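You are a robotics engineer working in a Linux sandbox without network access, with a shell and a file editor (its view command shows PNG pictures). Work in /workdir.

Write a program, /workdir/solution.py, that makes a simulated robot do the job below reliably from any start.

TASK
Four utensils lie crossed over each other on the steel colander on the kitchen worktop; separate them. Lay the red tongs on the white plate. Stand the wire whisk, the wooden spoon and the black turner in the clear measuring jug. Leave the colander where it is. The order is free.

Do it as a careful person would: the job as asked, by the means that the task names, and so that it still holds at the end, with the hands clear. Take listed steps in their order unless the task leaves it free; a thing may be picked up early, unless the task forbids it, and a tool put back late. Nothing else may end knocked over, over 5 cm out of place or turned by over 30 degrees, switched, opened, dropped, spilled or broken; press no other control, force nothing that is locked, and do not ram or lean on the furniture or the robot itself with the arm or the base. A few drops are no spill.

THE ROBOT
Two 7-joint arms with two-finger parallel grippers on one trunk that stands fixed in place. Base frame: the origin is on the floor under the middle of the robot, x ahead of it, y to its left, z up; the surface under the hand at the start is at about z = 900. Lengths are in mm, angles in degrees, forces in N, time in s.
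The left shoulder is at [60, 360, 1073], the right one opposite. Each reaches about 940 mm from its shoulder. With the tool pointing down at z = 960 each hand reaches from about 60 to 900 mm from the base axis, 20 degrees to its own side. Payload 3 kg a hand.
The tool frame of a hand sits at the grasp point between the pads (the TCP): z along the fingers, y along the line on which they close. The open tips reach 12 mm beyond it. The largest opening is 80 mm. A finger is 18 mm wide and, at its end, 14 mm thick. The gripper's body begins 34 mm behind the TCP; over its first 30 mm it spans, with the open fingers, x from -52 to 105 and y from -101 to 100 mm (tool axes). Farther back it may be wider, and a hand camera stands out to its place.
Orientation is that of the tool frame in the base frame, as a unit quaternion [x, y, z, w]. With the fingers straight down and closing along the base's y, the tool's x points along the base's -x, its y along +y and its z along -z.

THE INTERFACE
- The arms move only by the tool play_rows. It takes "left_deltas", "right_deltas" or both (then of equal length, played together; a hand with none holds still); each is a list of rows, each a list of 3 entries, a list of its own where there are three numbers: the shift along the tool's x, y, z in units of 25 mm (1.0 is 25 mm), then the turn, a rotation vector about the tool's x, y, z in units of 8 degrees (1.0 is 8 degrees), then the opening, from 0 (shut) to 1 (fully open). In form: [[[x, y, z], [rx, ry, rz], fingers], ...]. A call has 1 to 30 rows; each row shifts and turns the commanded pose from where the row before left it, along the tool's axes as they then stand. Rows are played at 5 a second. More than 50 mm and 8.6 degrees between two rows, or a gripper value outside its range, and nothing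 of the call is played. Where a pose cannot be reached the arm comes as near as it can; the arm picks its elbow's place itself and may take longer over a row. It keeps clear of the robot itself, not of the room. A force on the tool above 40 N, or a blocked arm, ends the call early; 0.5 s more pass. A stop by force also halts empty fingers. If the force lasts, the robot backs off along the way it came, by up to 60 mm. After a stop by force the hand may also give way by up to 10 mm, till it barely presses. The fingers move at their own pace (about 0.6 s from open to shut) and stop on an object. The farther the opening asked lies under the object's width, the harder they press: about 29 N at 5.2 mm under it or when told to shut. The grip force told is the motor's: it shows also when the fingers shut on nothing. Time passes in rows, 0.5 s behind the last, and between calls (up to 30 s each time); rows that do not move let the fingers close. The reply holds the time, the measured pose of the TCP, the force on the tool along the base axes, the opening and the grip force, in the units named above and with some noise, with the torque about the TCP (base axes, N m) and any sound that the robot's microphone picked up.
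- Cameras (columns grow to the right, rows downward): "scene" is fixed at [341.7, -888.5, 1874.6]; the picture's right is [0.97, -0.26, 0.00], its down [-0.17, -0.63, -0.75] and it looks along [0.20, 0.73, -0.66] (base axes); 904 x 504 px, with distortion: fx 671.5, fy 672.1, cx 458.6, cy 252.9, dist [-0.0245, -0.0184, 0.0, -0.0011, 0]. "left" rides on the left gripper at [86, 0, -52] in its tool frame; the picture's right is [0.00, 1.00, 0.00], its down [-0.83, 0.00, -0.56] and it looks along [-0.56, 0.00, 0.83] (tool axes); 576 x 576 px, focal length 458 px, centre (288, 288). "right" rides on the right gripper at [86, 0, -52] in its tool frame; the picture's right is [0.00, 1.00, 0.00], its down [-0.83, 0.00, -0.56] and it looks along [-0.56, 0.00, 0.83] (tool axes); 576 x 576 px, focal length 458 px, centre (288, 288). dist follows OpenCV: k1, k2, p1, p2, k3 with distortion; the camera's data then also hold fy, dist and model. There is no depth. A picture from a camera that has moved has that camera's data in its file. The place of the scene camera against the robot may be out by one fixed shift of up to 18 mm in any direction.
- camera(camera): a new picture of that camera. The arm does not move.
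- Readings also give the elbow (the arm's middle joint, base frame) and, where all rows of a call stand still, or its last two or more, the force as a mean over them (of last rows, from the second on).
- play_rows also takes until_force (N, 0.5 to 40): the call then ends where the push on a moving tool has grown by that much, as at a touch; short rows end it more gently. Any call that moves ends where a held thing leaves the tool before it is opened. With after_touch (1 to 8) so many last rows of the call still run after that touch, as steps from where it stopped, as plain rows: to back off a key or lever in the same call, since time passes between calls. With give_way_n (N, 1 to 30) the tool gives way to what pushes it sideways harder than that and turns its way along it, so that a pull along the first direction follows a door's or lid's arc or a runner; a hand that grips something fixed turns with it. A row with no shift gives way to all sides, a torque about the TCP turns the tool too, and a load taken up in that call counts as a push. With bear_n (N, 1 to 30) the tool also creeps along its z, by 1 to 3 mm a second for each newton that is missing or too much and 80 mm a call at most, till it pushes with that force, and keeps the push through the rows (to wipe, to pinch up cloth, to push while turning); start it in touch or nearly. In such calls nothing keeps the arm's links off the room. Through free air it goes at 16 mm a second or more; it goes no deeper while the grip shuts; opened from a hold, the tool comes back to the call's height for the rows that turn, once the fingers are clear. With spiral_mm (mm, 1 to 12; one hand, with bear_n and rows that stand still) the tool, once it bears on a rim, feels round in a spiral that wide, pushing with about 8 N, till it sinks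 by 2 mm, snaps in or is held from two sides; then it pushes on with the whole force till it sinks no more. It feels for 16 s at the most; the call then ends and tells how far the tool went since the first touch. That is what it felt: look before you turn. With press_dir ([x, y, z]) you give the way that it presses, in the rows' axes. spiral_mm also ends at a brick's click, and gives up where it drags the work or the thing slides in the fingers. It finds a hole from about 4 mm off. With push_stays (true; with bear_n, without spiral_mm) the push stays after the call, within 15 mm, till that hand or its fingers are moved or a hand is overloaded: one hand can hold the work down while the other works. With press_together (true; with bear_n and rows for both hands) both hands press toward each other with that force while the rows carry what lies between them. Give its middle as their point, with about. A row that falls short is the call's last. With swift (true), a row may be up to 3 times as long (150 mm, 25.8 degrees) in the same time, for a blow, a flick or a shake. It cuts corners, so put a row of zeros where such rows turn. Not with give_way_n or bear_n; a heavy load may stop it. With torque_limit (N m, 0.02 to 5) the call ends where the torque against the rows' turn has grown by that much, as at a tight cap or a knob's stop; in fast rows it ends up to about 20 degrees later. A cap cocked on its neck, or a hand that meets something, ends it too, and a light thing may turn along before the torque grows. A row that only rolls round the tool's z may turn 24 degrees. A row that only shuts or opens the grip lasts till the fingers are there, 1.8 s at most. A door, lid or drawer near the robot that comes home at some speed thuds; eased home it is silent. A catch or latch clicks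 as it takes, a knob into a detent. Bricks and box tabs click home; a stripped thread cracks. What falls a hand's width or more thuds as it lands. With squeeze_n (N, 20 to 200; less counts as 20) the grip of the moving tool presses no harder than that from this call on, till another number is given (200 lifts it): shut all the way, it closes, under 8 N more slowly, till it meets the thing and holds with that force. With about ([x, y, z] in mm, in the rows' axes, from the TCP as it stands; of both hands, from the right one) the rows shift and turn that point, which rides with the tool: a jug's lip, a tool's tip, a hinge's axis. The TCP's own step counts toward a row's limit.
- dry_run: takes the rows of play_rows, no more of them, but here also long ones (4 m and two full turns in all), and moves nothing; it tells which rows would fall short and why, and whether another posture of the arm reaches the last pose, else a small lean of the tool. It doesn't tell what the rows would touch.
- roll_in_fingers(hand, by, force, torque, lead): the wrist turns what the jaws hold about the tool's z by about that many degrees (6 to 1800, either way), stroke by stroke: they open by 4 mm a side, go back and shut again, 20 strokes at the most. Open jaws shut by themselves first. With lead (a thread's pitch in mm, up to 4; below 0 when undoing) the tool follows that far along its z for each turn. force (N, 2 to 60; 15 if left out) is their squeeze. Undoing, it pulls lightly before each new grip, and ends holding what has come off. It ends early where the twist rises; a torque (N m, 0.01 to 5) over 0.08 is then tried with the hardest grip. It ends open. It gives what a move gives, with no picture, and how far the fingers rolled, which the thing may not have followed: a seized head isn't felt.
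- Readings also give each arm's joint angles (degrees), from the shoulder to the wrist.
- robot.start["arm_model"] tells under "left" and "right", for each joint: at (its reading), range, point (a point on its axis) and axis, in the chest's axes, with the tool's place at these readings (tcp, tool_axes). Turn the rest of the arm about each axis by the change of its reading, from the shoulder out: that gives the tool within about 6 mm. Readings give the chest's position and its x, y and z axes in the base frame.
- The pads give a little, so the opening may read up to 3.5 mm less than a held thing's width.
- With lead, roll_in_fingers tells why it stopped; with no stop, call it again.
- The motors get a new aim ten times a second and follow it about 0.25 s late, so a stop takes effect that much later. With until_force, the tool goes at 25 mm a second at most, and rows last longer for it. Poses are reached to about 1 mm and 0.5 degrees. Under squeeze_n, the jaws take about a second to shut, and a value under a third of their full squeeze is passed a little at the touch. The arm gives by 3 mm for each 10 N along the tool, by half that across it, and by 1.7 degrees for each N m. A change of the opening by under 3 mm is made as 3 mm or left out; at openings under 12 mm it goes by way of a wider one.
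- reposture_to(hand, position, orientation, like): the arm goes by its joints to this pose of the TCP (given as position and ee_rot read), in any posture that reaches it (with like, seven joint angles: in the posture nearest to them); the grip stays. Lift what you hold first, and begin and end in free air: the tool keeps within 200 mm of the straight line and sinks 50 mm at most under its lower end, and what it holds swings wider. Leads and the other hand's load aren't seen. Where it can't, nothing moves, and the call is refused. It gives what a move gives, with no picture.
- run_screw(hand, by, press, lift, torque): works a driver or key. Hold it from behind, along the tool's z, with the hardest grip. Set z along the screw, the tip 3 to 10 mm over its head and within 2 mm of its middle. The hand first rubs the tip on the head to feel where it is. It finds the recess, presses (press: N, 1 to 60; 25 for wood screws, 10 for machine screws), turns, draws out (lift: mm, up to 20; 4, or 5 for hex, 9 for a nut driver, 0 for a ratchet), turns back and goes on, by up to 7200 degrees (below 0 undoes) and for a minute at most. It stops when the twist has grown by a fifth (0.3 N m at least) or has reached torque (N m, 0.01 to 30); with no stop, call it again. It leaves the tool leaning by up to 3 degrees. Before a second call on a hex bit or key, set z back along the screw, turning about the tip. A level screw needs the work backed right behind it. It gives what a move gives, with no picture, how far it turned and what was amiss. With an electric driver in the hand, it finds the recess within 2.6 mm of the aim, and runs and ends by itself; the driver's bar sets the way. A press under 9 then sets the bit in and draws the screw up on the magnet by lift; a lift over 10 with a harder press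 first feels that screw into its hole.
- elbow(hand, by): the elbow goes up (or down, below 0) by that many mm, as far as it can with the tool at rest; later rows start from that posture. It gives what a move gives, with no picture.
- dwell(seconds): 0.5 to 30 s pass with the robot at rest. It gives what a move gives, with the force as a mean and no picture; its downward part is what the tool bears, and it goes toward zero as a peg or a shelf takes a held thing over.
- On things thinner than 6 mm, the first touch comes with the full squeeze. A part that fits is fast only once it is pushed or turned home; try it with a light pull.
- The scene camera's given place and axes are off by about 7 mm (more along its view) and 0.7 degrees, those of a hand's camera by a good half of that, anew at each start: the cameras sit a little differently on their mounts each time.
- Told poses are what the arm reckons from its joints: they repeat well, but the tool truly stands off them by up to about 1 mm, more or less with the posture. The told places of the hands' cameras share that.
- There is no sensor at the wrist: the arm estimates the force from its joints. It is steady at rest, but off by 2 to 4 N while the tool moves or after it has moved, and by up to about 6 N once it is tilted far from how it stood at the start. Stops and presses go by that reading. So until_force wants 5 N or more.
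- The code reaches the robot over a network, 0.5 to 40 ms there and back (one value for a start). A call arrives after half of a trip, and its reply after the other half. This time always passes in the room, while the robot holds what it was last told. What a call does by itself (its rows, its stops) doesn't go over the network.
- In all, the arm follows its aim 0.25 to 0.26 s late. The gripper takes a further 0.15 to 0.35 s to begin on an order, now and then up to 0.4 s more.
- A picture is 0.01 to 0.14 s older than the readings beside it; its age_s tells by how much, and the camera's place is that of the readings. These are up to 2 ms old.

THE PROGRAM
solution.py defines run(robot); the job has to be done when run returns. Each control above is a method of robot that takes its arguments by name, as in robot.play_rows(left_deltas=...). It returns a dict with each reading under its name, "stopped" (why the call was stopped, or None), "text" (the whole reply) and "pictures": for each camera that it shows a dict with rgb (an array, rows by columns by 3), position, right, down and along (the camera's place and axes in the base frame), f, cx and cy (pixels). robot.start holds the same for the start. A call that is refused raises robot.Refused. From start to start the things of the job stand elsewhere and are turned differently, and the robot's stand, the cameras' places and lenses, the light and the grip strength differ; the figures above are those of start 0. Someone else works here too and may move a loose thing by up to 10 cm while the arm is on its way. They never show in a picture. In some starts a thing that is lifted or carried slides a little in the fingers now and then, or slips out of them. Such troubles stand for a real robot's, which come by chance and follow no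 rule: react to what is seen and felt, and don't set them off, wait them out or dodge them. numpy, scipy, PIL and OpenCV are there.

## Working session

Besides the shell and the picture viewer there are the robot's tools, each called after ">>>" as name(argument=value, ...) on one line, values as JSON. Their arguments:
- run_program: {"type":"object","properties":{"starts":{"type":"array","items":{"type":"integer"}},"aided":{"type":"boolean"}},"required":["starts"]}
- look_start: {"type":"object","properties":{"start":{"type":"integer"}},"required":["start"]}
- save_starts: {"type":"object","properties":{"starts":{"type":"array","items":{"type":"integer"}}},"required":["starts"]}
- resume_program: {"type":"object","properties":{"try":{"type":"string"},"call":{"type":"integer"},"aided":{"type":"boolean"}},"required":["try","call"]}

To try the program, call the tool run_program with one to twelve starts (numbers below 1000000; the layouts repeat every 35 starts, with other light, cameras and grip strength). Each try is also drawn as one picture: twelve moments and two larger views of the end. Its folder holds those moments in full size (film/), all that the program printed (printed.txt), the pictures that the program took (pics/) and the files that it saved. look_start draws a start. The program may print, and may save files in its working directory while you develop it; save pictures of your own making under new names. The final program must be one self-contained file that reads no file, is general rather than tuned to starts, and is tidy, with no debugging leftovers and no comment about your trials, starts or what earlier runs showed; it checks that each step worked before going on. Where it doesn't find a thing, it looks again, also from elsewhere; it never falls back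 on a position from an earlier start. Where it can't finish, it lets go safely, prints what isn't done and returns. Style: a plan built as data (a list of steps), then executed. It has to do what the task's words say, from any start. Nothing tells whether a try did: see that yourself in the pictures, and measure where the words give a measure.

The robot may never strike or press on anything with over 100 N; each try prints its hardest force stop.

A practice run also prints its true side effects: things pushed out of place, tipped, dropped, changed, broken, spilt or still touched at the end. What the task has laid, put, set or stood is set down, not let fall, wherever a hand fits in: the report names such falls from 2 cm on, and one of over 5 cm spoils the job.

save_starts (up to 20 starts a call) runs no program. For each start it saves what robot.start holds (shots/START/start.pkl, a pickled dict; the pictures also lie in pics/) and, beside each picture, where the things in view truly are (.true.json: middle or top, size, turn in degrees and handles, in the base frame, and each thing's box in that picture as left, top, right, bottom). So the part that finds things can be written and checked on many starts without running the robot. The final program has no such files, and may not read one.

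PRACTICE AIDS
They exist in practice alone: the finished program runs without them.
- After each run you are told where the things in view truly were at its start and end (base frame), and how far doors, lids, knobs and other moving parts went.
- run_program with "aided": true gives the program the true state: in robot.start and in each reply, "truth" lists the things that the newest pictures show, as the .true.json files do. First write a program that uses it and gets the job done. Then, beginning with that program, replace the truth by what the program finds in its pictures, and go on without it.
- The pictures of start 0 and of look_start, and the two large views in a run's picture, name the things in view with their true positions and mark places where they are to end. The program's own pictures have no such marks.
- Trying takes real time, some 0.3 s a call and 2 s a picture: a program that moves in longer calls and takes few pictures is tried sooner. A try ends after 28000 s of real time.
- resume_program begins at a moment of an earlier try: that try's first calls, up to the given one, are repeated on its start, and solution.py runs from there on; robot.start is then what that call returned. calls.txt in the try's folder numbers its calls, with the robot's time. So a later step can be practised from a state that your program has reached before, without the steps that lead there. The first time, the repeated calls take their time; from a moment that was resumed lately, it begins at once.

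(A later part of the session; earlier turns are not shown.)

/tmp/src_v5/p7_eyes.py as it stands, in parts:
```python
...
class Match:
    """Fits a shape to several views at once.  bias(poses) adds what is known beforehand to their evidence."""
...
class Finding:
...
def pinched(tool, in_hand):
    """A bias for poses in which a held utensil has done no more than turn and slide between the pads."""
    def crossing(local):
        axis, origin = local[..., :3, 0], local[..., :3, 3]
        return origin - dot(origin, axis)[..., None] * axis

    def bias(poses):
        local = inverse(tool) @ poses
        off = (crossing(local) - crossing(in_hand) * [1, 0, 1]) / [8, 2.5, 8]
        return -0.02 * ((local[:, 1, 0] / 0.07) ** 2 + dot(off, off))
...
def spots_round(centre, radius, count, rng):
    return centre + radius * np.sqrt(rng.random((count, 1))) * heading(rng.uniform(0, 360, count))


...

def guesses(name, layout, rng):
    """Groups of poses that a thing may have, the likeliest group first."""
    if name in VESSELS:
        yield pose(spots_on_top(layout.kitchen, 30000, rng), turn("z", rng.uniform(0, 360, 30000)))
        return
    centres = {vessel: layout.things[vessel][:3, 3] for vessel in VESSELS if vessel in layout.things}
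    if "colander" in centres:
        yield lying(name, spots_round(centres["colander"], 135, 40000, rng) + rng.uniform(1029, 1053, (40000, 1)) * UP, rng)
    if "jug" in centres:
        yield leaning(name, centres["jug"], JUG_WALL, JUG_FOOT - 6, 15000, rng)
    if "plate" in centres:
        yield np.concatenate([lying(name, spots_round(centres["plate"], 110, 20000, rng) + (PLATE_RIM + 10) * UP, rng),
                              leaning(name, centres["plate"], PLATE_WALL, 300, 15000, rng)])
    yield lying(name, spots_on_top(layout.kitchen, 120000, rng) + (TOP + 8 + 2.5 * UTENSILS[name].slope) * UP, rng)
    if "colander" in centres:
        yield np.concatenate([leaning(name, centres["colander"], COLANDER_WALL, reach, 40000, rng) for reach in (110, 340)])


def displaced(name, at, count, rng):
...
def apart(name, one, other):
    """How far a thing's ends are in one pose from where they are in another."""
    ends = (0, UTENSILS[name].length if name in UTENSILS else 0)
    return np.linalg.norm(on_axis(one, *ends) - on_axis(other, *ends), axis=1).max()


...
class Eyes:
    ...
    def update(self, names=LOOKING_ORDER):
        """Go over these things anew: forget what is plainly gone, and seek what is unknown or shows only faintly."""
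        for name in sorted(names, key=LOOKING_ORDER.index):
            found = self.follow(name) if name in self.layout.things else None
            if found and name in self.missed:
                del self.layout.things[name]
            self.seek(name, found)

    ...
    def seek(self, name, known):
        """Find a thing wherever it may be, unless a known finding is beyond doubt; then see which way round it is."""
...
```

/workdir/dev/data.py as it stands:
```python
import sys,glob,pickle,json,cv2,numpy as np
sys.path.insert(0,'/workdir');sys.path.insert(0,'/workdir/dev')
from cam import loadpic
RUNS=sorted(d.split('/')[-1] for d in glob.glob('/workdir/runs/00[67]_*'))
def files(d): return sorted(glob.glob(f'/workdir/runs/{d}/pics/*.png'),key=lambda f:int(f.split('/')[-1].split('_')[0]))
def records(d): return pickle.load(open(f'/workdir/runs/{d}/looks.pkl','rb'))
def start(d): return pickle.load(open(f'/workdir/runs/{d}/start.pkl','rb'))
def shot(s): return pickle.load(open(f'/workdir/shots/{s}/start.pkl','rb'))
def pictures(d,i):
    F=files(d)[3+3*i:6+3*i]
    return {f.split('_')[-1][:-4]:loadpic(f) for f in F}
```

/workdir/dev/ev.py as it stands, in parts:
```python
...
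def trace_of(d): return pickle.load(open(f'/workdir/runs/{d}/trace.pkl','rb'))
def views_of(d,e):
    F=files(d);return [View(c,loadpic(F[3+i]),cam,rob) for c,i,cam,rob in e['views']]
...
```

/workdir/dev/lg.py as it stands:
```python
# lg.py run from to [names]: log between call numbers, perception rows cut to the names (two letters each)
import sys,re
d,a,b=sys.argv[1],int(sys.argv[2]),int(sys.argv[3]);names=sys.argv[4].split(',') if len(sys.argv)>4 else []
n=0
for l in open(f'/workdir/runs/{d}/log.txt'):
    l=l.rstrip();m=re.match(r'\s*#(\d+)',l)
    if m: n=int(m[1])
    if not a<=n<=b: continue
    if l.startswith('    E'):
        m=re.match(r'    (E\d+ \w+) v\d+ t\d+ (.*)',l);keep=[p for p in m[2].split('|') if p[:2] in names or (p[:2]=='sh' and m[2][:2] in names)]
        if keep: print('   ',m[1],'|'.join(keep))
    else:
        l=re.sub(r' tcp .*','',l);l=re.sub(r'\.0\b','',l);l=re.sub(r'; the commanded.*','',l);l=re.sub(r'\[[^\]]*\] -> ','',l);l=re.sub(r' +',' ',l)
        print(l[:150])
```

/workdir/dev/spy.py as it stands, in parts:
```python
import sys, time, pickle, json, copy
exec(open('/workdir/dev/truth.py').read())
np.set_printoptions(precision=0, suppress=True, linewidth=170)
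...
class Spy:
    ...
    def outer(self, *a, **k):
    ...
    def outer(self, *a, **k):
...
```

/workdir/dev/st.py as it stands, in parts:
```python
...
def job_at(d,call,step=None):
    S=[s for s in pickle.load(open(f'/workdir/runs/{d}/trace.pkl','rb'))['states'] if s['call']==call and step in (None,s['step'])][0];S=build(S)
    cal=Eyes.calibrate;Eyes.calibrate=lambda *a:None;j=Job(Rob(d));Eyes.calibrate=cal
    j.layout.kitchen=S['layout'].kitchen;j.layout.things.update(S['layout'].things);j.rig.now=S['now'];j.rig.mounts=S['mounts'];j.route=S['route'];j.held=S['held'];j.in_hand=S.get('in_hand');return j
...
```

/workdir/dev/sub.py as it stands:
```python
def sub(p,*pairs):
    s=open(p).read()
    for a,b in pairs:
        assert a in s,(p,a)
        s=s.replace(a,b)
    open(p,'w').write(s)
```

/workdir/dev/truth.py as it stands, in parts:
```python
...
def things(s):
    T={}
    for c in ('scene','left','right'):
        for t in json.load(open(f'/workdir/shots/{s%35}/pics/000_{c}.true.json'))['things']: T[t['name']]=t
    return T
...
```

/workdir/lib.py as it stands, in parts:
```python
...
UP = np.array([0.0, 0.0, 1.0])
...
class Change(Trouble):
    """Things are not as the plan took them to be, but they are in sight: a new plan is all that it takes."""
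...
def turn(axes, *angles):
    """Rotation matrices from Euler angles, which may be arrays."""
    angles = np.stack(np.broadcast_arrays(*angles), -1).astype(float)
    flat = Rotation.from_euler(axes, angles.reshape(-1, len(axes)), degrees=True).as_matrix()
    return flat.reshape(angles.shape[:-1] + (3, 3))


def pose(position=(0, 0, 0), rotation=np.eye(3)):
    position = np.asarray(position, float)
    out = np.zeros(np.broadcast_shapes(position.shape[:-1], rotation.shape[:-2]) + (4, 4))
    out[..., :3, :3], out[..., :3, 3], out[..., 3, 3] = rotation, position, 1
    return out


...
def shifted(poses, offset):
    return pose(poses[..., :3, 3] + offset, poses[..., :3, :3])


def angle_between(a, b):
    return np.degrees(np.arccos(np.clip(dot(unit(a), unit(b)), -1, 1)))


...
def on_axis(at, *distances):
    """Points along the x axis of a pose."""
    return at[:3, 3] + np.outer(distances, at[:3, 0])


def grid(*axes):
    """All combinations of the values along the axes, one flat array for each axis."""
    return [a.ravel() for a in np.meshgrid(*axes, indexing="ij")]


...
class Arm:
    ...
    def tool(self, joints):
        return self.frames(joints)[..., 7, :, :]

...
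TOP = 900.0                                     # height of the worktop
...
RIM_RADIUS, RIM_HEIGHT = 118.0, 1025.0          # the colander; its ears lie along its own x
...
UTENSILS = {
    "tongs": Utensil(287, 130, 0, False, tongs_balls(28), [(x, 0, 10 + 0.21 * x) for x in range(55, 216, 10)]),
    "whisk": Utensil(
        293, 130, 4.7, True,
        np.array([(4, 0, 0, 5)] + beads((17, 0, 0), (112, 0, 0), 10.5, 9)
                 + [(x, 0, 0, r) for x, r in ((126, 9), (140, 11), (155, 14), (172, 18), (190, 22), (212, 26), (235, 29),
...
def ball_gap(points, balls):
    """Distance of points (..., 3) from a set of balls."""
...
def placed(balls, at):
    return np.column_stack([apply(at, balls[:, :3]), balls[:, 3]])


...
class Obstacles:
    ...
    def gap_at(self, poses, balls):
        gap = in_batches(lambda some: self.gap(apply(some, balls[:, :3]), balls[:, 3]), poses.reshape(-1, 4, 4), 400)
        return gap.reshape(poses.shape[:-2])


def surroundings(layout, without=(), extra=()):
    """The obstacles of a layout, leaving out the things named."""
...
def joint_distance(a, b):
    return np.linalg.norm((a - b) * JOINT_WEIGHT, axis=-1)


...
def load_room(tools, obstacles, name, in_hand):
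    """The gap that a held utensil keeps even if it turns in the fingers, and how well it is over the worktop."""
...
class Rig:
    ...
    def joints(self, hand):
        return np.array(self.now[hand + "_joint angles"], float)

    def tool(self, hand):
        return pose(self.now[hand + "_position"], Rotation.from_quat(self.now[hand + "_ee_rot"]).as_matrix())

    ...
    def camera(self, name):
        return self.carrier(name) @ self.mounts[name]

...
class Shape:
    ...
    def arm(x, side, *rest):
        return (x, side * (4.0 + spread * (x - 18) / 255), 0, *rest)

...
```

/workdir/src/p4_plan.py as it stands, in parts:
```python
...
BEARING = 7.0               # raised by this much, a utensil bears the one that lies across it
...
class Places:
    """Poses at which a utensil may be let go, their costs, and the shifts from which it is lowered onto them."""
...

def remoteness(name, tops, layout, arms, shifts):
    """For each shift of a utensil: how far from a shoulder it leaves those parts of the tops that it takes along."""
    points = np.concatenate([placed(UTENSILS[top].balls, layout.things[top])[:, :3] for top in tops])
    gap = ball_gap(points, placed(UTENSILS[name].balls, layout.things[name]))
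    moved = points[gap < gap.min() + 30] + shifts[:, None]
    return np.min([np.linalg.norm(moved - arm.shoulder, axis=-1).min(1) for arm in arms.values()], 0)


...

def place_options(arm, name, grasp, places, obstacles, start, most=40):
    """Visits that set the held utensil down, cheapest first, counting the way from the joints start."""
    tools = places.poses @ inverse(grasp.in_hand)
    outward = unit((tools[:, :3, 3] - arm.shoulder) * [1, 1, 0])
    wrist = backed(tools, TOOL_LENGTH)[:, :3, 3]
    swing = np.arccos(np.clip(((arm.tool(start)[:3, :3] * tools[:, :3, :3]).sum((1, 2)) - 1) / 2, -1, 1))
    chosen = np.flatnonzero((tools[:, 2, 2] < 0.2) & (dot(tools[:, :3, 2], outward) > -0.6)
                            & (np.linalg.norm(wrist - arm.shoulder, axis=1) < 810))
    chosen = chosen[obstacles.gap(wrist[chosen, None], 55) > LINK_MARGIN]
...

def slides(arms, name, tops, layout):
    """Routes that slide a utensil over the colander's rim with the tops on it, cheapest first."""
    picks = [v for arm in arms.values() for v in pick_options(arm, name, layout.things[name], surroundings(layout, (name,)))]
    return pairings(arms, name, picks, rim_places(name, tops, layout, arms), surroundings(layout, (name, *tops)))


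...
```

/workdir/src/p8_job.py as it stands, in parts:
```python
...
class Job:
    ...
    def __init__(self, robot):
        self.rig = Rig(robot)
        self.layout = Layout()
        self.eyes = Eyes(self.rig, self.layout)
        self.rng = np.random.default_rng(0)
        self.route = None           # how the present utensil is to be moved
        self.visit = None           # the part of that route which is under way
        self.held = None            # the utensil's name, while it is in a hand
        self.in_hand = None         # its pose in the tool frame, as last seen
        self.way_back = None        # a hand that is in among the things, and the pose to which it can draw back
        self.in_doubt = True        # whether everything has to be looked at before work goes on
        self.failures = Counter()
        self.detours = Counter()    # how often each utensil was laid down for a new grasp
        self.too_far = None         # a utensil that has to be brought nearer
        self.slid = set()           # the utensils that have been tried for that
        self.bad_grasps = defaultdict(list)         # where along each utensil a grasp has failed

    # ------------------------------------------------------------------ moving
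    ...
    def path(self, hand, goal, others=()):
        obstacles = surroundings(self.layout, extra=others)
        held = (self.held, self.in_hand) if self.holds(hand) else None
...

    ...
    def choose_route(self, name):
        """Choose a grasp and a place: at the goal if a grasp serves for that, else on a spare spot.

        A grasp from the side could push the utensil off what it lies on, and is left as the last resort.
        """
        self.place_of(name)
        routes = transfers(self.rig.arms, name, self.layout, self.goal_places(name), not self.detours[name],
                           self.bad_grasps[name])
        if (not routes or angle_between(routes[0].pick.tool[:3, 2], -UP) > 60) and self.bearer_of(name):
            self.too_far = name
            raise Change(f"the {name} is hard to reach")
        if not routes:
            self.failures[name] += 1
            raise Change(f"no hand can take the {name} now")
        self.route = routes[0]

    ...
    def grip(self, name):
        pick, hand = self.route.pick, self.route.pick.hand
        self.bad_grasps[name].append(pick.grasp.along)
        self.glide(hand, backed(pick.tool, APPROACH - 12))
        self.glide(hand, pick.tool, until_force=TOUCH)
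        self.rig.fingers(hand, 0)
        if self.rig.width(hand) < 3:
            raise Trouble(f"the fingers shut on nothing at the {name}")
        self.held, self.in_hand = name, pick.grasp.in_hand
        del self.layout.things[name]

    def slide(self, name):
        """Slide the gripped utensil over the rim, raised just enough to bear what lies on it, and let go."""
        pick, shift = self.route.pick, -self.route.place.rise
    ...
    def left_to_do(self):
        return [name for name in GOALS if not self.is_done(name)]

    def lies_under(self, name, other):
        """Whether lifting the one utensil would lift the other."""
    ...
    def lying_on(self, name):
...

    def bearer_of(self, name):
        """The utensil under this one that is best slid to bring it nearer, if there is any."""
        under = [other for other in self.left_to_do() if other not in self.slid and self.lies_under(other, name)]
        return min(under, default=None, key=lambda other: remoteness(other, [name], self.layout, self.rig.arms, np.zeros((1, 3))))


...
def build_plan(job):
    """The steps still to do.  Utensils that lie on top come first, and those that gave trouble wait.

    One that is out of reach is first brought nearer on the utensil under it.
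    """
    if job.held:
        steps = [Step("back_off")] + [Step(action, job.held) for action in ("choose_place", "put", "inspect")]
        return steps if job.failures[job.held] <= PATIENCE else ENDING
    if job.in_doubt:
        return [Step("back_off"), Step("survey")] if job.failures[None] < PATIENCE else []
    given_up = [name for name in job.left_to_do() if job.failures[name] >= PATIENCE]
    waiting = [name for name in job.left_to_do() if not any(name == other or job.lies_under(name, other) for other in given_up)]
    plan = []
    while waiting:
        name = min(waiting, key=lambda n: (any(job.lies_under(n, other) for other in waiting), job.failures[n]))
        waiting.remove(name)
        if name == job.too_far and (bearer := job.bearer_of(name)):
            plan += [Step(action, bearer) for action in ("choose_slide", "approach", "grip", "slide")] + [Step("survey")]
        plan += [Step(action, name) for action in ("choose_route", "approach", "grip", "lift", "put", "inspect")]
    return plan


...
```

View /workdir/v/ov.png

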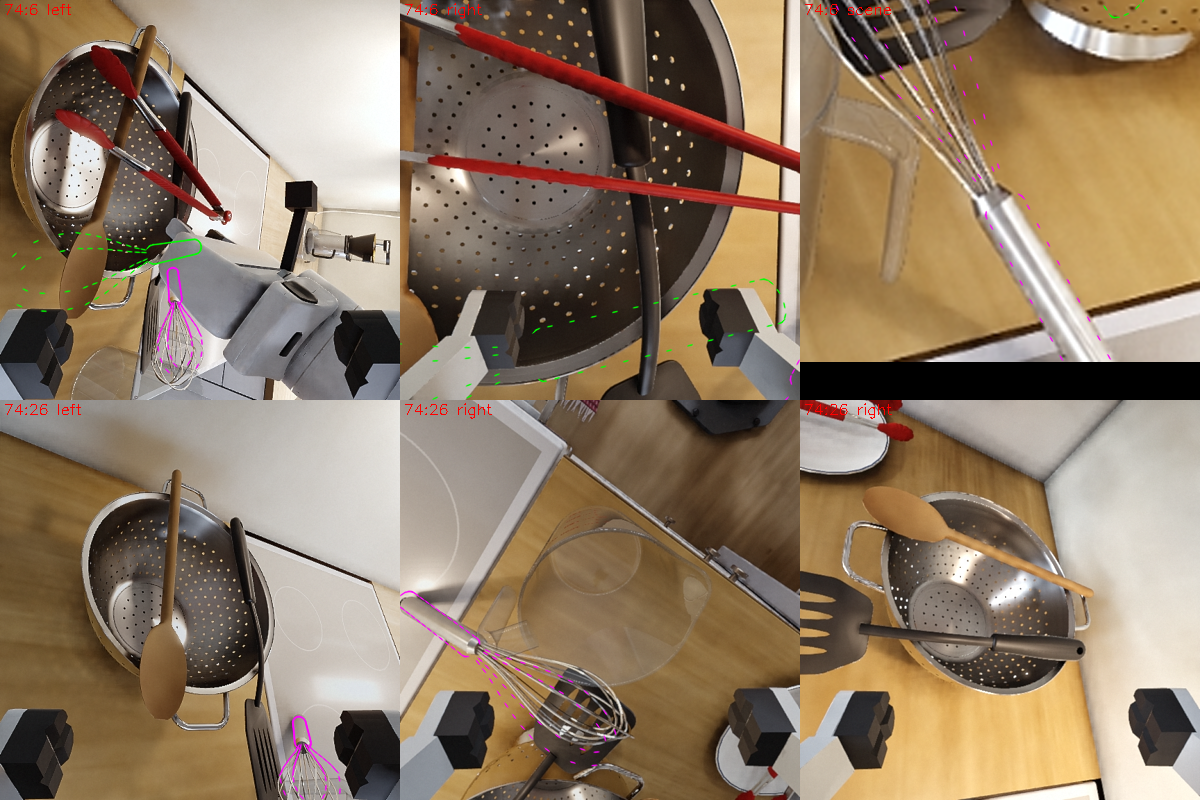

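```bash
cd /workdir && cat > /tmp/e1.py <<'E'
import sys;sys.path.insert(0,'/workdir/dev')
from sub import sub
s=open('src/p4_plan.py').read()
a=s.index('def remoteness(');b=s.index('def place_options(')
s=s[:a]+'''def crossing(name, top, layout):
    """The point at which the utensil top lies on this one."""
    points = placed(UTENSILS[top].balls, layout.things[top])[:, :3]
    return points[ball_gap(points, placed(UTENSILS[name].balls, layout.things[name])).argmin()]


def remoteness(points, arms):
    """How far the points are from the nearer shoulder."""
    return np.min([np.linalg.norm(points - arm.shoulder, axis=-1) for arm in arms.values()], 0)


def rim_places(name, top, layout, arms):
    """Poses to which a utensil can be slid so that it brings the top nearer, and still bridges the colander under it."""
    utensil, centre, load = UTENSILS[name], layout.things["colander"][:3, 3], crossing(name, top, layout)
    shifts = np.column_stack(grid(np.arange(-70, 71, 5), np.arange(-70, 71, 5), [0]))
    points = [*on_axis(layout.things[name], 16, utensil.length - 16, utensil.balance - 25, utensil.balance + 25), load]
    outside = np.linalg.norm((points + shifts[:, None] - centre)[..., :2], axis=-1) > RIM_RADIUS
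    gain = remoteness(load, arms) - remoteness(load + shifts, arms)
    good = (outside == (True, True, False, False, False)).all(1) & (gain > 12)
    obstacles = surroundings(layout, (name, top, "colander"))
    for share in (0.5, 1.0):
        good &= obstacles.gap_at(shifted(layout.things[name], share * shifts + BEARING * UP), utensil.balls) > 0
    cost = np.linalg.norm(shifts, axis=1) / 15 + (gain[good].max(initial=0) - gain) / 4
    return Places("colander", centre, shifted(layout.things[name], shifts[good]), cost[good], -shifts[good])


'''+s[b:]
open('src/p4_plan.py','w').write(s)
sub('src/p4_plan.py',
('def slides(arms, name, tops, layout):','def slides(arms, name, top, layout):'),
("with the tops on it","with the top on it"),
("rim_places(name, tops, layout, arms), surroundings(layout, (name, *tops)))","rim_places(name, top, layout, arms), surroundings(layout, (name, top)))"))
sub('src/p8_job.py',
('''        self.too_far = None         # a utensil that has to be brought nearer
        self.slid = set()           # the utensils that have been tried for that
''','''        self.too_far = set()        # the utensils that are hard to reach as things lie now
        self.slid = set()           # those that have been tried for bringing another nearer
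'''),
("            self.too_far = name\n","            self.too_far.add(name)\n"),
('''        self.too_far = None
        self.slid.add(name)
        routes = self.lying_on(name) and slides(self.rig.arms, name, self.lying_on(name), self.layout)
''','''        self.too_far.clear()
        self.slid.add(name)
        routes = slides(self.rig.arms, name, self.lying_on(name)[0], self.layout)
'''),
('''        del self.layout.things[name]

    def slide''','''        del self.layout.things[name]
        self.too_far.clear()

    def slide'''),
('''        """The utensil under this one that is best slid to bring it nearer, if there is any."""
        under = [other for other in self.left_to_do() if other not in self.slid and self.lies_under(other, name)]
        return min(under, default=None, key=lambda other: remoteness(other, [name], self.layout, self.rig.arms, np.zeros((1, 3))))
''','''        """The utensil under this one that is best slid to bring it nearer, if there is any.  It must bear no other."""
        under = [other for other in self.left_to_do() if other not in self.slid and self.lying_on(other) == [name]]
        return min(under, default=None, key=lambda other: remoteness(crossing(other, name, self.layout), self.rig.arms))
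'''),
('''        if (not routes or angle_between(routes[0].pick.tool[:3, 2], -UP) > 60) and self.bearer_of(name):
''','''        if (not routes or angle_between(routes[0].pick.tool[:3, 2], -UP) > 60) and name not in self.too_far:
'''),
('''    One that is out of reach is first brought nearer on the utensil under it.
''','''    If only one that is hard to reach is free, it is first brought nearer on the utensil under it.
'''),
('''key=lambda n: (any(job.lies_under(n, other) for other in waiting), job.failures[n]))
''','''key=lambda n: (any(job.lies_under(n, other) for other in waiting), n in job.too_far, job.failures[n]))
'''),
("if name == job.too_far and (bearer","if not plan and name in job.too_far and (bearer"),
('''raise Change(f"the {name} is hard to reach")''','''raise Change(f"it is hard to reach the {name}")'''))
sub('src/p7_eyes.py',
('''def guesses(name, layout, rng):''','''def propped(name, feet, rng):
    """Poses of a utensil with either end at these points, and the other held up by something."""
    count = len(feet)
    head_down = 180 * (rng.random(count) < 0.35)
    slanted = pose(feet, turn("ZY", rng.uniform(0, 360, count), -rng.uniform(10, 60, count)))
    return slanted @ pose(np.outer(head_down > 0, (UTENSILS[name].length, 0, 0)), turn("ZX", head_down, rng.uniform(0, 360, count)))


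def guesses(name, layout, rng):'''),
('''for reach in (110, 340)])
''','''for reach in (110, 340)])
        yield propped(name, spots_round(centres["colander"], 380, 150000, rng) + (TOP + 8) * UP, rng)
'''),
('''    def crossing(local):''','''    def nearest(local):'''),("(crossing(local) - crossing(in_hand)","(nearest(local) - nearest(in_hand)"))
E
python3 /tmp/e1.py && python3 build.py dev/spy.py && export OMP_NUM_THREADS=1 OPENBLAS_NUM_THREADS=1 && cat > /tmp/t5.py <<'E'
import sys,time;sys.path.insert(0,'/workdir/dev')
from st import *
from ev import trace_of,views_of
d='016_start74';T=trace_of(d)
for i in map(int,sys.argv[1:]):
    e=T['events'][i];j=job_at(d,40);j.layout.things.clear();j.layout.things.update(e['est']);j.layout.things.pop('whisk',None);j.layout.kitchen=e['kitchen']
    j.eyes.views=views_of(d,e);t=time.time();F=[];f0=Match.find
    def find(s,*a,**k): f=f0(s,*a,**k);F.append(f);return f
    Match.find=find;j.eyes.seek('whisk',None);Match.find=f0
    print(i,len(j.eyes.views),f'{time.time()-t:.0f}s',[f'{f.quality*100:.0f}/{f.shown:.1f}/{apart("whisk",f.at,e["truth"]["whisk"]):.0f}' for f in F],'whisk' in j.layout.things,flush=True)
E
(python3 /tmp/t5.py 8 10 & python3 /tmp/t5.py 26 28 ; wait)
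```

```text
26 6 37s ['23/2.5/459', '16/1.4/428', '20/2.3/687', '9/3.8/562', '25/2.8/284', '54/2.0/18', '20/2.2/321'] True
8 6 38s ['20/3.3/478', '6/2.2/185', '8/1.4/623', '11/2.3/438', '19/3.4/279', '41/2.5/17', '26/3.0/299'] True
28 8 47s ['21/3.6/279', '14/2.2/426', '10/5.1/566', '10/5.1/566', '21/3.6/279', '58/3.1/18', '15/3.4/300'] True
10 8 47s ['1/3.6/500', '6/3.5/185', '4/1.9/459', '16/3.3/107', '18/4.7/284', '45/3.7/17', '14/4.6/296'] True
```

```bash
cd /workdir && grep -H "moved jug\|moved colander\|moved plate" runs/01[3456]*/log.txt | sed 's/runs.//; s/.log.txt//; s/\.0//g; s/z \[[^]]*\]//' | cut -c1-170; python3 dev/lg.py 016_start66 125 195 ju,sp | cut -c1-130
```

```text
016_start56:  #110 t225 reposture_to moved jug [558, -119, 972] -> [589, -128, 972]  yaw 165 tcp [ 524.   99. 1301.] [ 561. -210. 1277.]
016_start66:  #139 t282 reposture_to moved jug [624, -265, 972] -> [629, -299, 980]  yaw -84 tcp [ 376. -126. 1575.] [ 709. -166. 1083.]
016_start66:  #140 t283 reposture_to moved jug [629, -299, 980] -> [632, -312, 979]  yaw -86 tcp [ 376. -126. 1575.] [ 705. -228. 1183.]
016_start66:  #158 t324 reposture_to moved jug [632, -312, 979] -> [631, -309, 979]  yaw -86 tcp [ 345.   -8. 1252.] [ 695. -251. 1280.]
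016_start66:  #159 t325 reposture_to moved jug [631, -309, 979] -> [618, -266, 972]  yaw -85 tcp [ 345.   -8. 1252.] [ 705. -265. 1254.]
016_start74:  #222 t745 play_rows moved jug [614, -198, 972] -> [602, -200, 972]  yaw -38 tcp [ 668.  -28. 1264.] [ 780. -179. 1052.]
016_start74:  #223 t747 play_rows moved jug [602, -200, 972] -> [599, -202, 972]  yaw -40 tcp [ 668.  -28. 1264.] [ 780. -179. 1132.]
#126 t254 lift spoon
 #127 t256 inhand spoon [-112. -0. 0. -53. -0. -0.] w 10
    E28 fin sp e3,3 q54/1.6|shift h1 [-1.  0.  1. -1. -1. -0.]
    E29 fol ju e2,0 q36/1.6
 width 10 of 12
#131 t257 put spoon
 #139 t282 reposture_to moved whisk [637, -338, 1023] z [903, 1144] yaw -67
 #139 t282 reposture_to moved jug [629, -299, 980] z [874, 1085] yaw -84
 #139 t282 inhand spoon [-95. -2. 71. -45. -1. 38.] w 10.4
 #140 t283 reposture_to moved whisk [642, -357, 1016] z [910, 1122] yaw -69
 #140 t283 reposture_to moved jug [632, -312, 979] z [866, 1091] yaw -86
 #140 t283 inhand spoon [-91. -2. 75. -42. -0. 40.] w 10.3
    E30 fin sp e4,5 q57/1.4|shift UNSURE h2 [ 31.  -4. 122. -18.   7. -40.]
 #149 t293 inhand spoon [-94. 0. 72. -43. 1. 40.] w 10
    E31 fin sp e3,5 q59/1.8|shift UNSURE h3 [ 34.  -0. 117. -12.   4. -40.]
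    E32 fol ju! e48,-4 q4/1.6>14/1.6
 TROUBLE the jug is no longer where it was
#154 t305 choose_place spoon
 route r201p0r10:1.3 jug 2.1 cpu 12 [ 21. -12. 160.]
#154 t305 put spoon
 #158 t324 reposture_to moved whisk [641, -352, 1018] z [908, 1129] yaw -68
 #158 t324 reposture_to moved jug [631, -309, 979] z [868, 1090] yaw -86
 #159 t325 reposture_to moved whisk [638, -276, 1029] z [883, 1175] yaw -49
 #159 t325 reposture_to moved jug [618, -266, 972] z [900, 1045] yaw -85
    E33 fin sp e3,4 q70/1.5|shift h2 [ 0.  2.  2. -1. -3.  0.]
    E34 fol ju e2,-0 m7 q37/1.6
#163 t331 choose_place spoon
 route r201p0r10:1.3 jug 3.3 cpu 7 [ 3. -10. 160.]
    E35 fin sp e3,7 q64/1.4|shift h1 [-0. -0.  2. -2. -4. -1.]
    E36 fol ju e3,0 q37/1.3
    E37 fin sp e2,6 q62/1.3|shift h2 [ 0. -1. -1.  2.  2.  1.]
    E38 fol ju e3,0 q35/1.4
    E39 fin sp e4,8 q44/1.0|shift h4 [ 2. -1. -2.  4. -1.  2.]
    E40 fol ju e2,0 q33/1.3
 #183 t380 play_rows moved spoon [622, -291, 1030] z [891, 1169] yaw -63
    E41 fol ju e3,0 q36/1.8|sp e1,6 m72 q22/1.6>45/1.7
#187 t382 inspect spoon
    E42 fol ju e3,1 q41/2.1|sp e1,6 q40/1.7
#192 t391 survey
    E43 upd ju e3,1 q42/2.1
    E44 upd ju e3,1 q39/4.7|sp e2,5 q40/4.0>30/3.7
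    E45 adj ju e2,1 q|sp e1,5 q
```

```bash
cd /workdir && sed -n '126,142p' runs/016_start66/calls.txt | cut -c1-260; grep -n "E2[4-9]\|E30" runs/016_start66/log.txt | cut -c1-220; python3 dev/ev.py 400 016_start66:29:spoon 016_start66:30:spoon
```

```text
126 254.4 s play_rows
127 256.1 s play_rows
128 256.9 s play_rows
129 256.9 s camera
130 257.0 s camera
131 257.1 s camera
132 265.6 s reposture_to
133 266.9 s reposture_to
134 268.4 s reposture_to
135 269.5 s reposture_to
136 270.8 s reposture_to
137 272.1 s reposture_to
138 280.1 s reposture_to
139 281.7 s reposture_to
140 283.3 s reposture_to
141 284.6 s reposture_to
142 286.2 s reposture_to
49:    E24 fol v3 t2 co e3,2 q55/0.8|pl e2,0 q30/0.1|ju e1,1 q30/1.7|sp e1,2 q68/1.1|tu e3,4 q55/0.5|to e9,7 q28/0.2
51:    E25 fol v3 t5 co e2,-2 q49/1.0|pl? e2,0 q-14/0.1|ju e1,1 q35/1.8|sp e1,2 q69/1.5|tu e4,6 q58/0.8|to e4,8 m11 q23/0.4>5/0.3|wh e8,13 q23/1.2>20/1.9
53:    E26 fol v3 t4 co e2,-2 q46/1.6|pl e2,0 q45/0.5>46/0.5|ju e3,1 q42/2.2|sp e1,3 q63/2.2|tu e4,7 q53/1.7|to e8,7 m10 q27/1.1|wh e11,20 m22 q25/1.7>28/1.7
57:    E27 fol v3 t6 co e1,1 q54/1.6|pl e2,0 q29/0.1|ju e2,1 q37/1.6|sp e2,2 q71/2.1|tu e4,7 q53/1.8|to e8,11 m9 q18/0.2>23/0.2|wh? e11,20 q16/1.1>12/1.7
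61:    E28 fin v3 t1 sp e3,3 q54/1.6|shift h1 [-1.  0.  1. -1. -1. -0.]
62:    E29 fol v3 t5 co e1,2 q56/1.5|pl e9,0 m7 q44/0.2>45/0.3|ju e2,0 q36/1.6|tu e3,4 m6 q63/1.8|to e8,11 q17/0.3>21/0.4|wh? e11,20 q15/1.3>19/1.7
71:    E30 fin v3 t1 sp e4,5 q57/1.4|shift UNSURE h2 [ 31.  -4. 122. -18.   7. -40.]
```

View /workdir/v/ov.png

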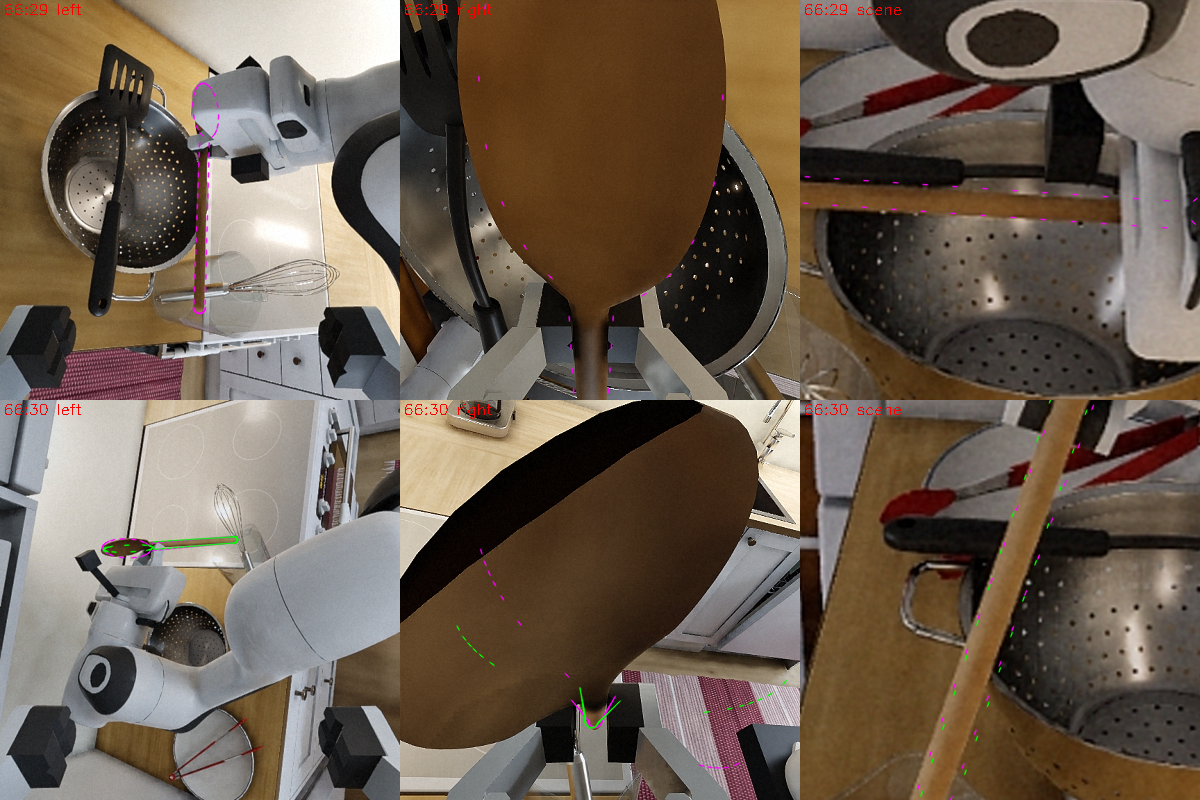

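```bash
cd /workdir && export OMP_NUM_THREADS=1 OPENBLAS_NUM_THREADS=1 && ls runs/016_start66 | head; cat > /tmp/t6.py <<'E'
import sys,time;sys.path.insert(0,'/workdir/dev')
from st import *
from ev import trace_of
d='016_start66';j=job_at(d,131,'put');T=trace_of(d);e=T['events'][30];h='right';arm=j.rig.arms[h]
print('start',j.rig.joints(h),j.rig.tool(h)[:3,3]);goal=j.route.place.entry;print('goal',goal,arm.tool(goal)[:3,3]);print('after',e['now']['right_joint angles'],e['now']['right_position'])
print('jug',j.layout.things['jug'][:3,3],'whisk',on_axis(j.layout.things['whisk'],0,293).ravel(),'true',on_axis(T['events'][29]['truth']['whisk'],0,293).ravel())
obs=surroundings(j.layout)
for seed in range(4):
    j.rng=np.random.default_rng(seed);p=j.path(h,goal);print('seed',seed,len(p))
    for a,b in zip(p,p[1:]):
        for q in np.linspace(a,b,int(joint_distance(a,b)/35)+2)[1:]:
            t=arm.tool(q);print('  ',q,t[:3,3],'end',on_axis(t@j.in_hand,0)[0],'gap',obs.gap_at(t,j.load(h)).round(),load_room(t[None],obs,'spoon',j.in_hand)[0].round())
E
python3 /tmp/t6.py
```

```text
calls.txt
film
film.png
log.txt
pics
printed.txt
solution.py
start.pkl
trace.pkl
start [   7.8   43.4    7.1   55.1   14.5   77.3 -170.3] [ 802.8 -142.9 1083.6]
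goal [ 22.5  35.9   7.6  59.8 -74.7 123.3 -90.6] [ 692.6 -274.  1255.5]
after [23.2, 35.8, 6.4, 59.8, -73.9, 122.9, -90.7] [692.4, -274.2, 1255.7]
jug [ 622.4 -249.6    0. ] whisk [ 605.9 -208.1  910.4  657.3 -351.  1161. ] true [ 615.5 -202.5  906.9  644.6 -362.5 1150.6]
seed 0 5
   [  11.3   41.4    6.8   58.2   -2.    83.5 -161.7] [ 771.2 -156.1 1063.2] end [ 569.5 -151.7 1074.3] gap 26.0 [16.]
   [  19.3   39.8    7.1   57.2  -39.5  102.6 -134.2] [ 734.9 -208.2 1115.2] end [ 546.9 -147.4 1073. ] gap 39.0 [19.]
   [  27.2   38.2    7.4   56.1  -77.   121.7 -106.6] [ 699.1 -221.9 1261.2] end [ 599.4 -184.3 1089.6] gap 40.0 [13.]
   [  26.5   37.8    7.4   56.7  -76.9  122.  -104. ] [ 698.  -230.1 1261.3] end [ 606.3 -190.3 1085.8] gap 39.0 [9.]
   [ 22.5  35.9   7.6  59.8 -74.7 123.3 -90.6] [ 692.6 -274.  1255.5] end [ 640.9 -224.2 1066.7] gap 32.0 [15.]
seed 1 6
   [   8.4   42.3    7.1   57.4   10.3   80.5 -170.6] [ 784.8 -149.1 1069.5] end [ 583.2 -159.1 1077.2] gap 33.0 [14.]
   [   6.7   32.8   16.7   71.6   -2.1   87.1 -175.4] [ 696.1 -124.8 1070.1] end [ 507.1 -186.3 1106.4] gap 29.0 [35.]
   [  12.6   31.9   17.3   67.8  -36.4  102.8 -139.2] [ 691.1 -192.1 1123.8] end [ 493.7 -149.9 1114.5] gap 60.0 [59.]
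   [  18.4   31.    17.9   63.9  -70.8  118.5 -103. ] [ 686.2 -232.6 1255.5] end [ 580.7 -169.7 1095.1] gap 51.0 [25.]
   [ 20.1  29.9   8.9  64.6 -75.  121.9 -95.2] [ 679.4 -295.7 1289.5] end [ 617.4 -243.7 1104.4] gap 30.0 [27.]
   [ 22.5  35.9   7.6  59.8 -74.7 123.3 -90.6] [ 692.6 -274.  1255.5] end [ 640.9 -224.2 1066.7] gap 32.0 [15.]
seed 2 7
   [   9.7   42.6    5.    56.9   11.3   78.7 -168.4] [ 792.8 -148.  1070.8] end [ 590.8 -147.7 1074.1] gap 38.0 [12.]
   [  11.8   41.6    3.9   58.7    6.5   80.5 -166.7] [ 779.3 -148.5 1062. ] end [ 577.5 -150.5 1070.6] gap 27.0 [14.]
   [  17.1   39.4    7.3   58.7  -22.9   94.9 -137.5] [ 736.1 -168.1 1083.7] end [ 544.  -106.5 1072.4] gap 40.0 [18.]
   [  14.6   38.2   21.6   58.8  -66.9  106.9 -146.3] [ 745.3 -213.8 1187.6] end [ 549.1 -216.7 1139.5] gap 60.0 [38.]
   [  18.5   37.9   11.5   58.5  -83.   124.8 -115.4] [ 704.2 -298.3 1266.7] end [ 582.9 -259.9 1109.8] gap 28.0 [30.]
   [ 22.5  35.9   7.6  59.8 -74.7 123.3 -90.6] [ 692.6 -274.  1255.5] end [ 640.9 -224.2 1066.7] gap 32.0 [15.]
seed 3 7
   [   9.8   43.4    5.5   55.9    9.1   80.2 -166.7] [ 790.4 -149.3 1065.6] end [ 588.5 -146.5 1072.9] gap 32.0 [12.]
   [  16.4   40.9   11.5   57.1  -25.    95.8 -145.9] [ 732.8 -146.5 1079.5] end [ 532.6 -119.5 1081.9] gap 33.0 [27.]
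   [  30.2   30.9    3.7   59.5  -54.    94.1 -127.5] [ 734.3 -130.2 1250.9] end [ 573.8 -111.1 1129.8] gap 24.0 [64.]
   [  23.3   32.5    5.5   60.1  -65.   108.4 -115.5] [ 725.4 -248.1 1254.8] end [ 595.2 -194.6 1109.8] gap 23.0 [22.]
   [  22.8   32.5    4.7   61.4  -68.   111.4 -104.4] [ 718.7 -270.4 1258.1] end [ 622.2 -210.8 1090.9] gap 26.0 [19.]
   [ 22.5  35.9   7.6  59.8 -74.7 123.3 -90.6] [ 692.6 -274.  1255.5] end [ 640.9 -224.2 1066.7] gap 32.0 [15.]
```

```bash
cd /workdir && cat > solution.py <<'E'
def run(robot):
    s = robot.start
    print(s["right_joint angles"], s["right_position"], s["right_ee_rot"], s["right_grip_width"])
    for c in ("scene", "left"):
        r = robot.camera(camera=c)
    t = r["truth"]
    for x in (t if isinstance(t, list) else t["things"]):
        if x["name"] in ("wooden spoon", "whisk", "measuring jug"): print(x["name"], x["centre"], x.get("handles"))
E
```

```text
(no output)
```

>>> resume_program(try="016_start66", call=138, aided=true)

```text
start 66: the program ran to its end; ended at 280 s after 2 calls; force stops 0; side effects: wooden spoon is still touched; picture: runs/017_start66/film.png
truly, at the start (base frame, mm): tongs middle [735.0, -85.0, 1048.0], turned -90.0 degrees; dinner plate middle [707.0, 159.0, 912.0], turned 178.0 degrees; whisk middle [849.0, -87.0, 1044.0], turned -79.0 degrees; measuring jug middle [624.0, -265.0, 972.0], turned -90.0 degrees; wooden spoon middle [760.0, -140.0, 1032.0], turned 0.0 degrees; turner middle [761.0, -51.0, 1032.0], turned 0.0 degrees; colander middle [760.0, -90.0, 962.0], turned 0.0 degrees
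truly, at the end (base frame, mm): tongs middle [705.0, 143.0, 939.0], turned -140.0 degrees; dinner plate middle [707.0, 159.0, 912.0], turned 178.0 degrees; whisk middle [630.0, -282.0, 1028.0], turned -65.0 degrees; measuring jug middle [624.0, -265.0, 972.0], turned -90.0 degrees; wooden spoon middle [738.0, -157.0, 1068.0], turned -3.0 degrees; turner middle [761.0, -52.0, 1032.0], turned -1.0 degrees; colander middle [760.0, -90.0, 962.0], turned 0.0 degrees; top kitchen drawer middle [745.0, -15.0, 774.0], slid to 0.0 (shut 0.0, open 410.0); hood light switch middle [825.0, -380.0, 1395.0], turned to 7.0 degrees (shut -7.0, open 7.0)
truly, parts that move: front left hob knob turns from 0 (shut) to 240 (open) degrees: 0 at the start, 0 to 0 on the way, 0 at the end; back left hob knob turns from 0 (shut) to 240 (open) degrees: 0 at the start, 0 to 0 on the way, 0 at the end; oven function knob turns from 0 (shut) to 120 (open) degrees: 0 at the start, 0 to 0 on the way, 0 at the end; top kitchen drawer slides from 0 (shut) to 410 (open) mm: 0 at the start, 0 to 0 on the way, 0 at the end; fridge door turns from 0 (shut) to 82 (open) degrees: 0 at the start, 0 to 0 on the way, 0 at the end; middle kitchen drawer slides from 0 (shut) to 410 (open) mm: 0 at the start, 0 to 0 on the way, 0 at the end; hood light switch turns from -7 (shut) to 7 (open) degrees: 7 at the start, 7 to 7 on the way, 7 at the end
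[10.5, 43.0, 3.6, 56.3, 8.5, 80.6, -164.6] [790.8, -160.7, 1064.4] [0.995, -0.032, -0.022, -0.091] 10.0
whisk [630.0, -282.0, 1028.0] [[622.0, -238.0, 961.0]]
measuring jug [624.0, -265.0, 972.0] [[624.0, -345.0, 980.0]]
wooden spoon [738.0, -157.0, 1068.0] [[679.0, -154.0, 1070.0]]
```

>>> resume_program(try="016_start66", call=139, aided=true)

```text
start 66: the program ran to its end; ended at 282 s after 2 calls; force stops 0; side effects: wooden spoon is still touched; picture: runs/018_start66/film.png
truly, at the start (base frame, mm): tongs middle [735.0, -85.0, 1048.0], turned -90.0 degrees; dinner plate middle [707.0, 159.0, 912.0], turned 178.0 degrees; whisk middle [849.0, -87.0, 1044.0], turned -79.0 degrees; measuring jug middle [624.0, -265.0, 972.0], turned -90.0 degrees; wooden spoon middle [760.0, -140.0, 1032.0], turned 0.0 degrees; turner middle [761.0, -51.0, 1032.0], turned 0.0 degrees; colander middle [760.0, -90.0, 962.0], turned 0.0 degrees
truly, at the end (base frame, mm): tongs middle [705.0, 143.0, 939.0], turned -140.0 degrees; dinner plate middle [707.0, 159.0, 912.0], turned 178.0 degrees; whisk middle [636.0, -337.0, 1024.0], turned -67.0 degrees; measuring jug middle [629.0, -298.0, 980.0], turned -84.0 degrees; wooden spoon middle [663.0, -186.0, 1052.0], turned 19.0 degrees; turner middle [761.0, -52.0, 1032.0], turned -1.0 degrees; colander middle [760.0, -90.0, 962.0], turned 0.0 degrees; top kitchen drawer middle [745.0, -15.0, 774.0], slid to 0.0 (shut 0.0, open 410.0); hood light switch middle [825.0, -380.0, 1395.0], turned to 7.0 degrees (shut -7.0, open 7.0); back left hob knob middle [523.0, -440.0, 815.0], turned to 0.0 degrees (shut 0.0, open 240.0)
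truly, parts that move: top kitchen drawer slides from 0 (shut) to 410 (open) mm: 0 at the start, 0 to 0 on the way, 0 at the end; hood light switch turns from -7 (shut) to 7 (open) degrees: 7 at the start, 7 to 7 on the way, 7 at the end; back left hob knob turns from 0 (shut) to 240 (open) degrees: 0 at the start, 0 to 0 on the way, 0 at the end
[24.7, 33.5, 0.2, 69.9, -27.6, 92.2, -154.5] [709.2, -165.6, 1083.1] [0.963, 0.019, -0.017, 0.27] 10.4
whisk [636.0, -337.0, 1024.0] [[620.0, -271.0, 979.0]]
measuring jug [629.0, -298.0, 980.0] [[638.0, -375.0, 955.0]]
wooden spoon [663.0, -186.0, 1052.0] [[612.0, -203.0, 1026.0]]
```

```bash
cd /workdir && ls && wc -l src/*.py && cat /tmp/t6.py
```

```text
build.py
dev
digest.py
lib.py
mont.py
o1.txt
o2.txt
pics
runs
shots
showlooks.py
solution.py
src
start0
t1.py
t2.py
t3.py
t4.py
t5.py
t6.py
tab.py
tab2.py
v
    98 src/p0_head.py
   125 src/p1_arm.py
    81 src/p2_things.py
   204 src/p3_world.py
   434 src/p4_plan.py
    68 src/p5_rig.py
   244 src/p6_views.py
   358 src/p7_eyes.py
   512 src/p8_job.py
  2124 total
import sys,time;sys.path.insert(0,'/workdir/dev')
from st import *
from ev import trace_of
d='016_start66';j=job_at(d,131,'put');T=trace_of(d);e=T['events'][30];h='right';arm=j.rig.arms[h]
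print('start',j.rig.joints(h),j.rig.tool(h)[:3,3]);goal=j.route.place.entry;print('goal',goal,arm.tool(goal)[:3,3]);print('after',e['now']['right_joint angles'],e['now']['right_position'])
print('jug',j.layout.things['jug'][:3,3],'whisk',on_axis(j.layout.things['whisk'],0,293).ravel(),'true',on_axis(T['events'][29]['truth']['whisk'],0,293).ravel())
obs=surroundings(j.layout)
for seed in range(4):
    j.rng=np.random.default_rng(seed);p=j.path(h,goal);print('seed',seed,len(p))
    for a,b in zip(p,p[1:]):
        for q in np.linspace(a,b,int(joint_distance(a,b)/35)+2)[1:]:
            t=arm.tool(q);print('  ',q,t[:3,3],'end',on_axis(t@j.in_hand,0)[0],'gap',obs.gap_at(t,j.load(h)).round(),load_room(t[None],obs,'spoon',j.in_hand)[0].round())
```

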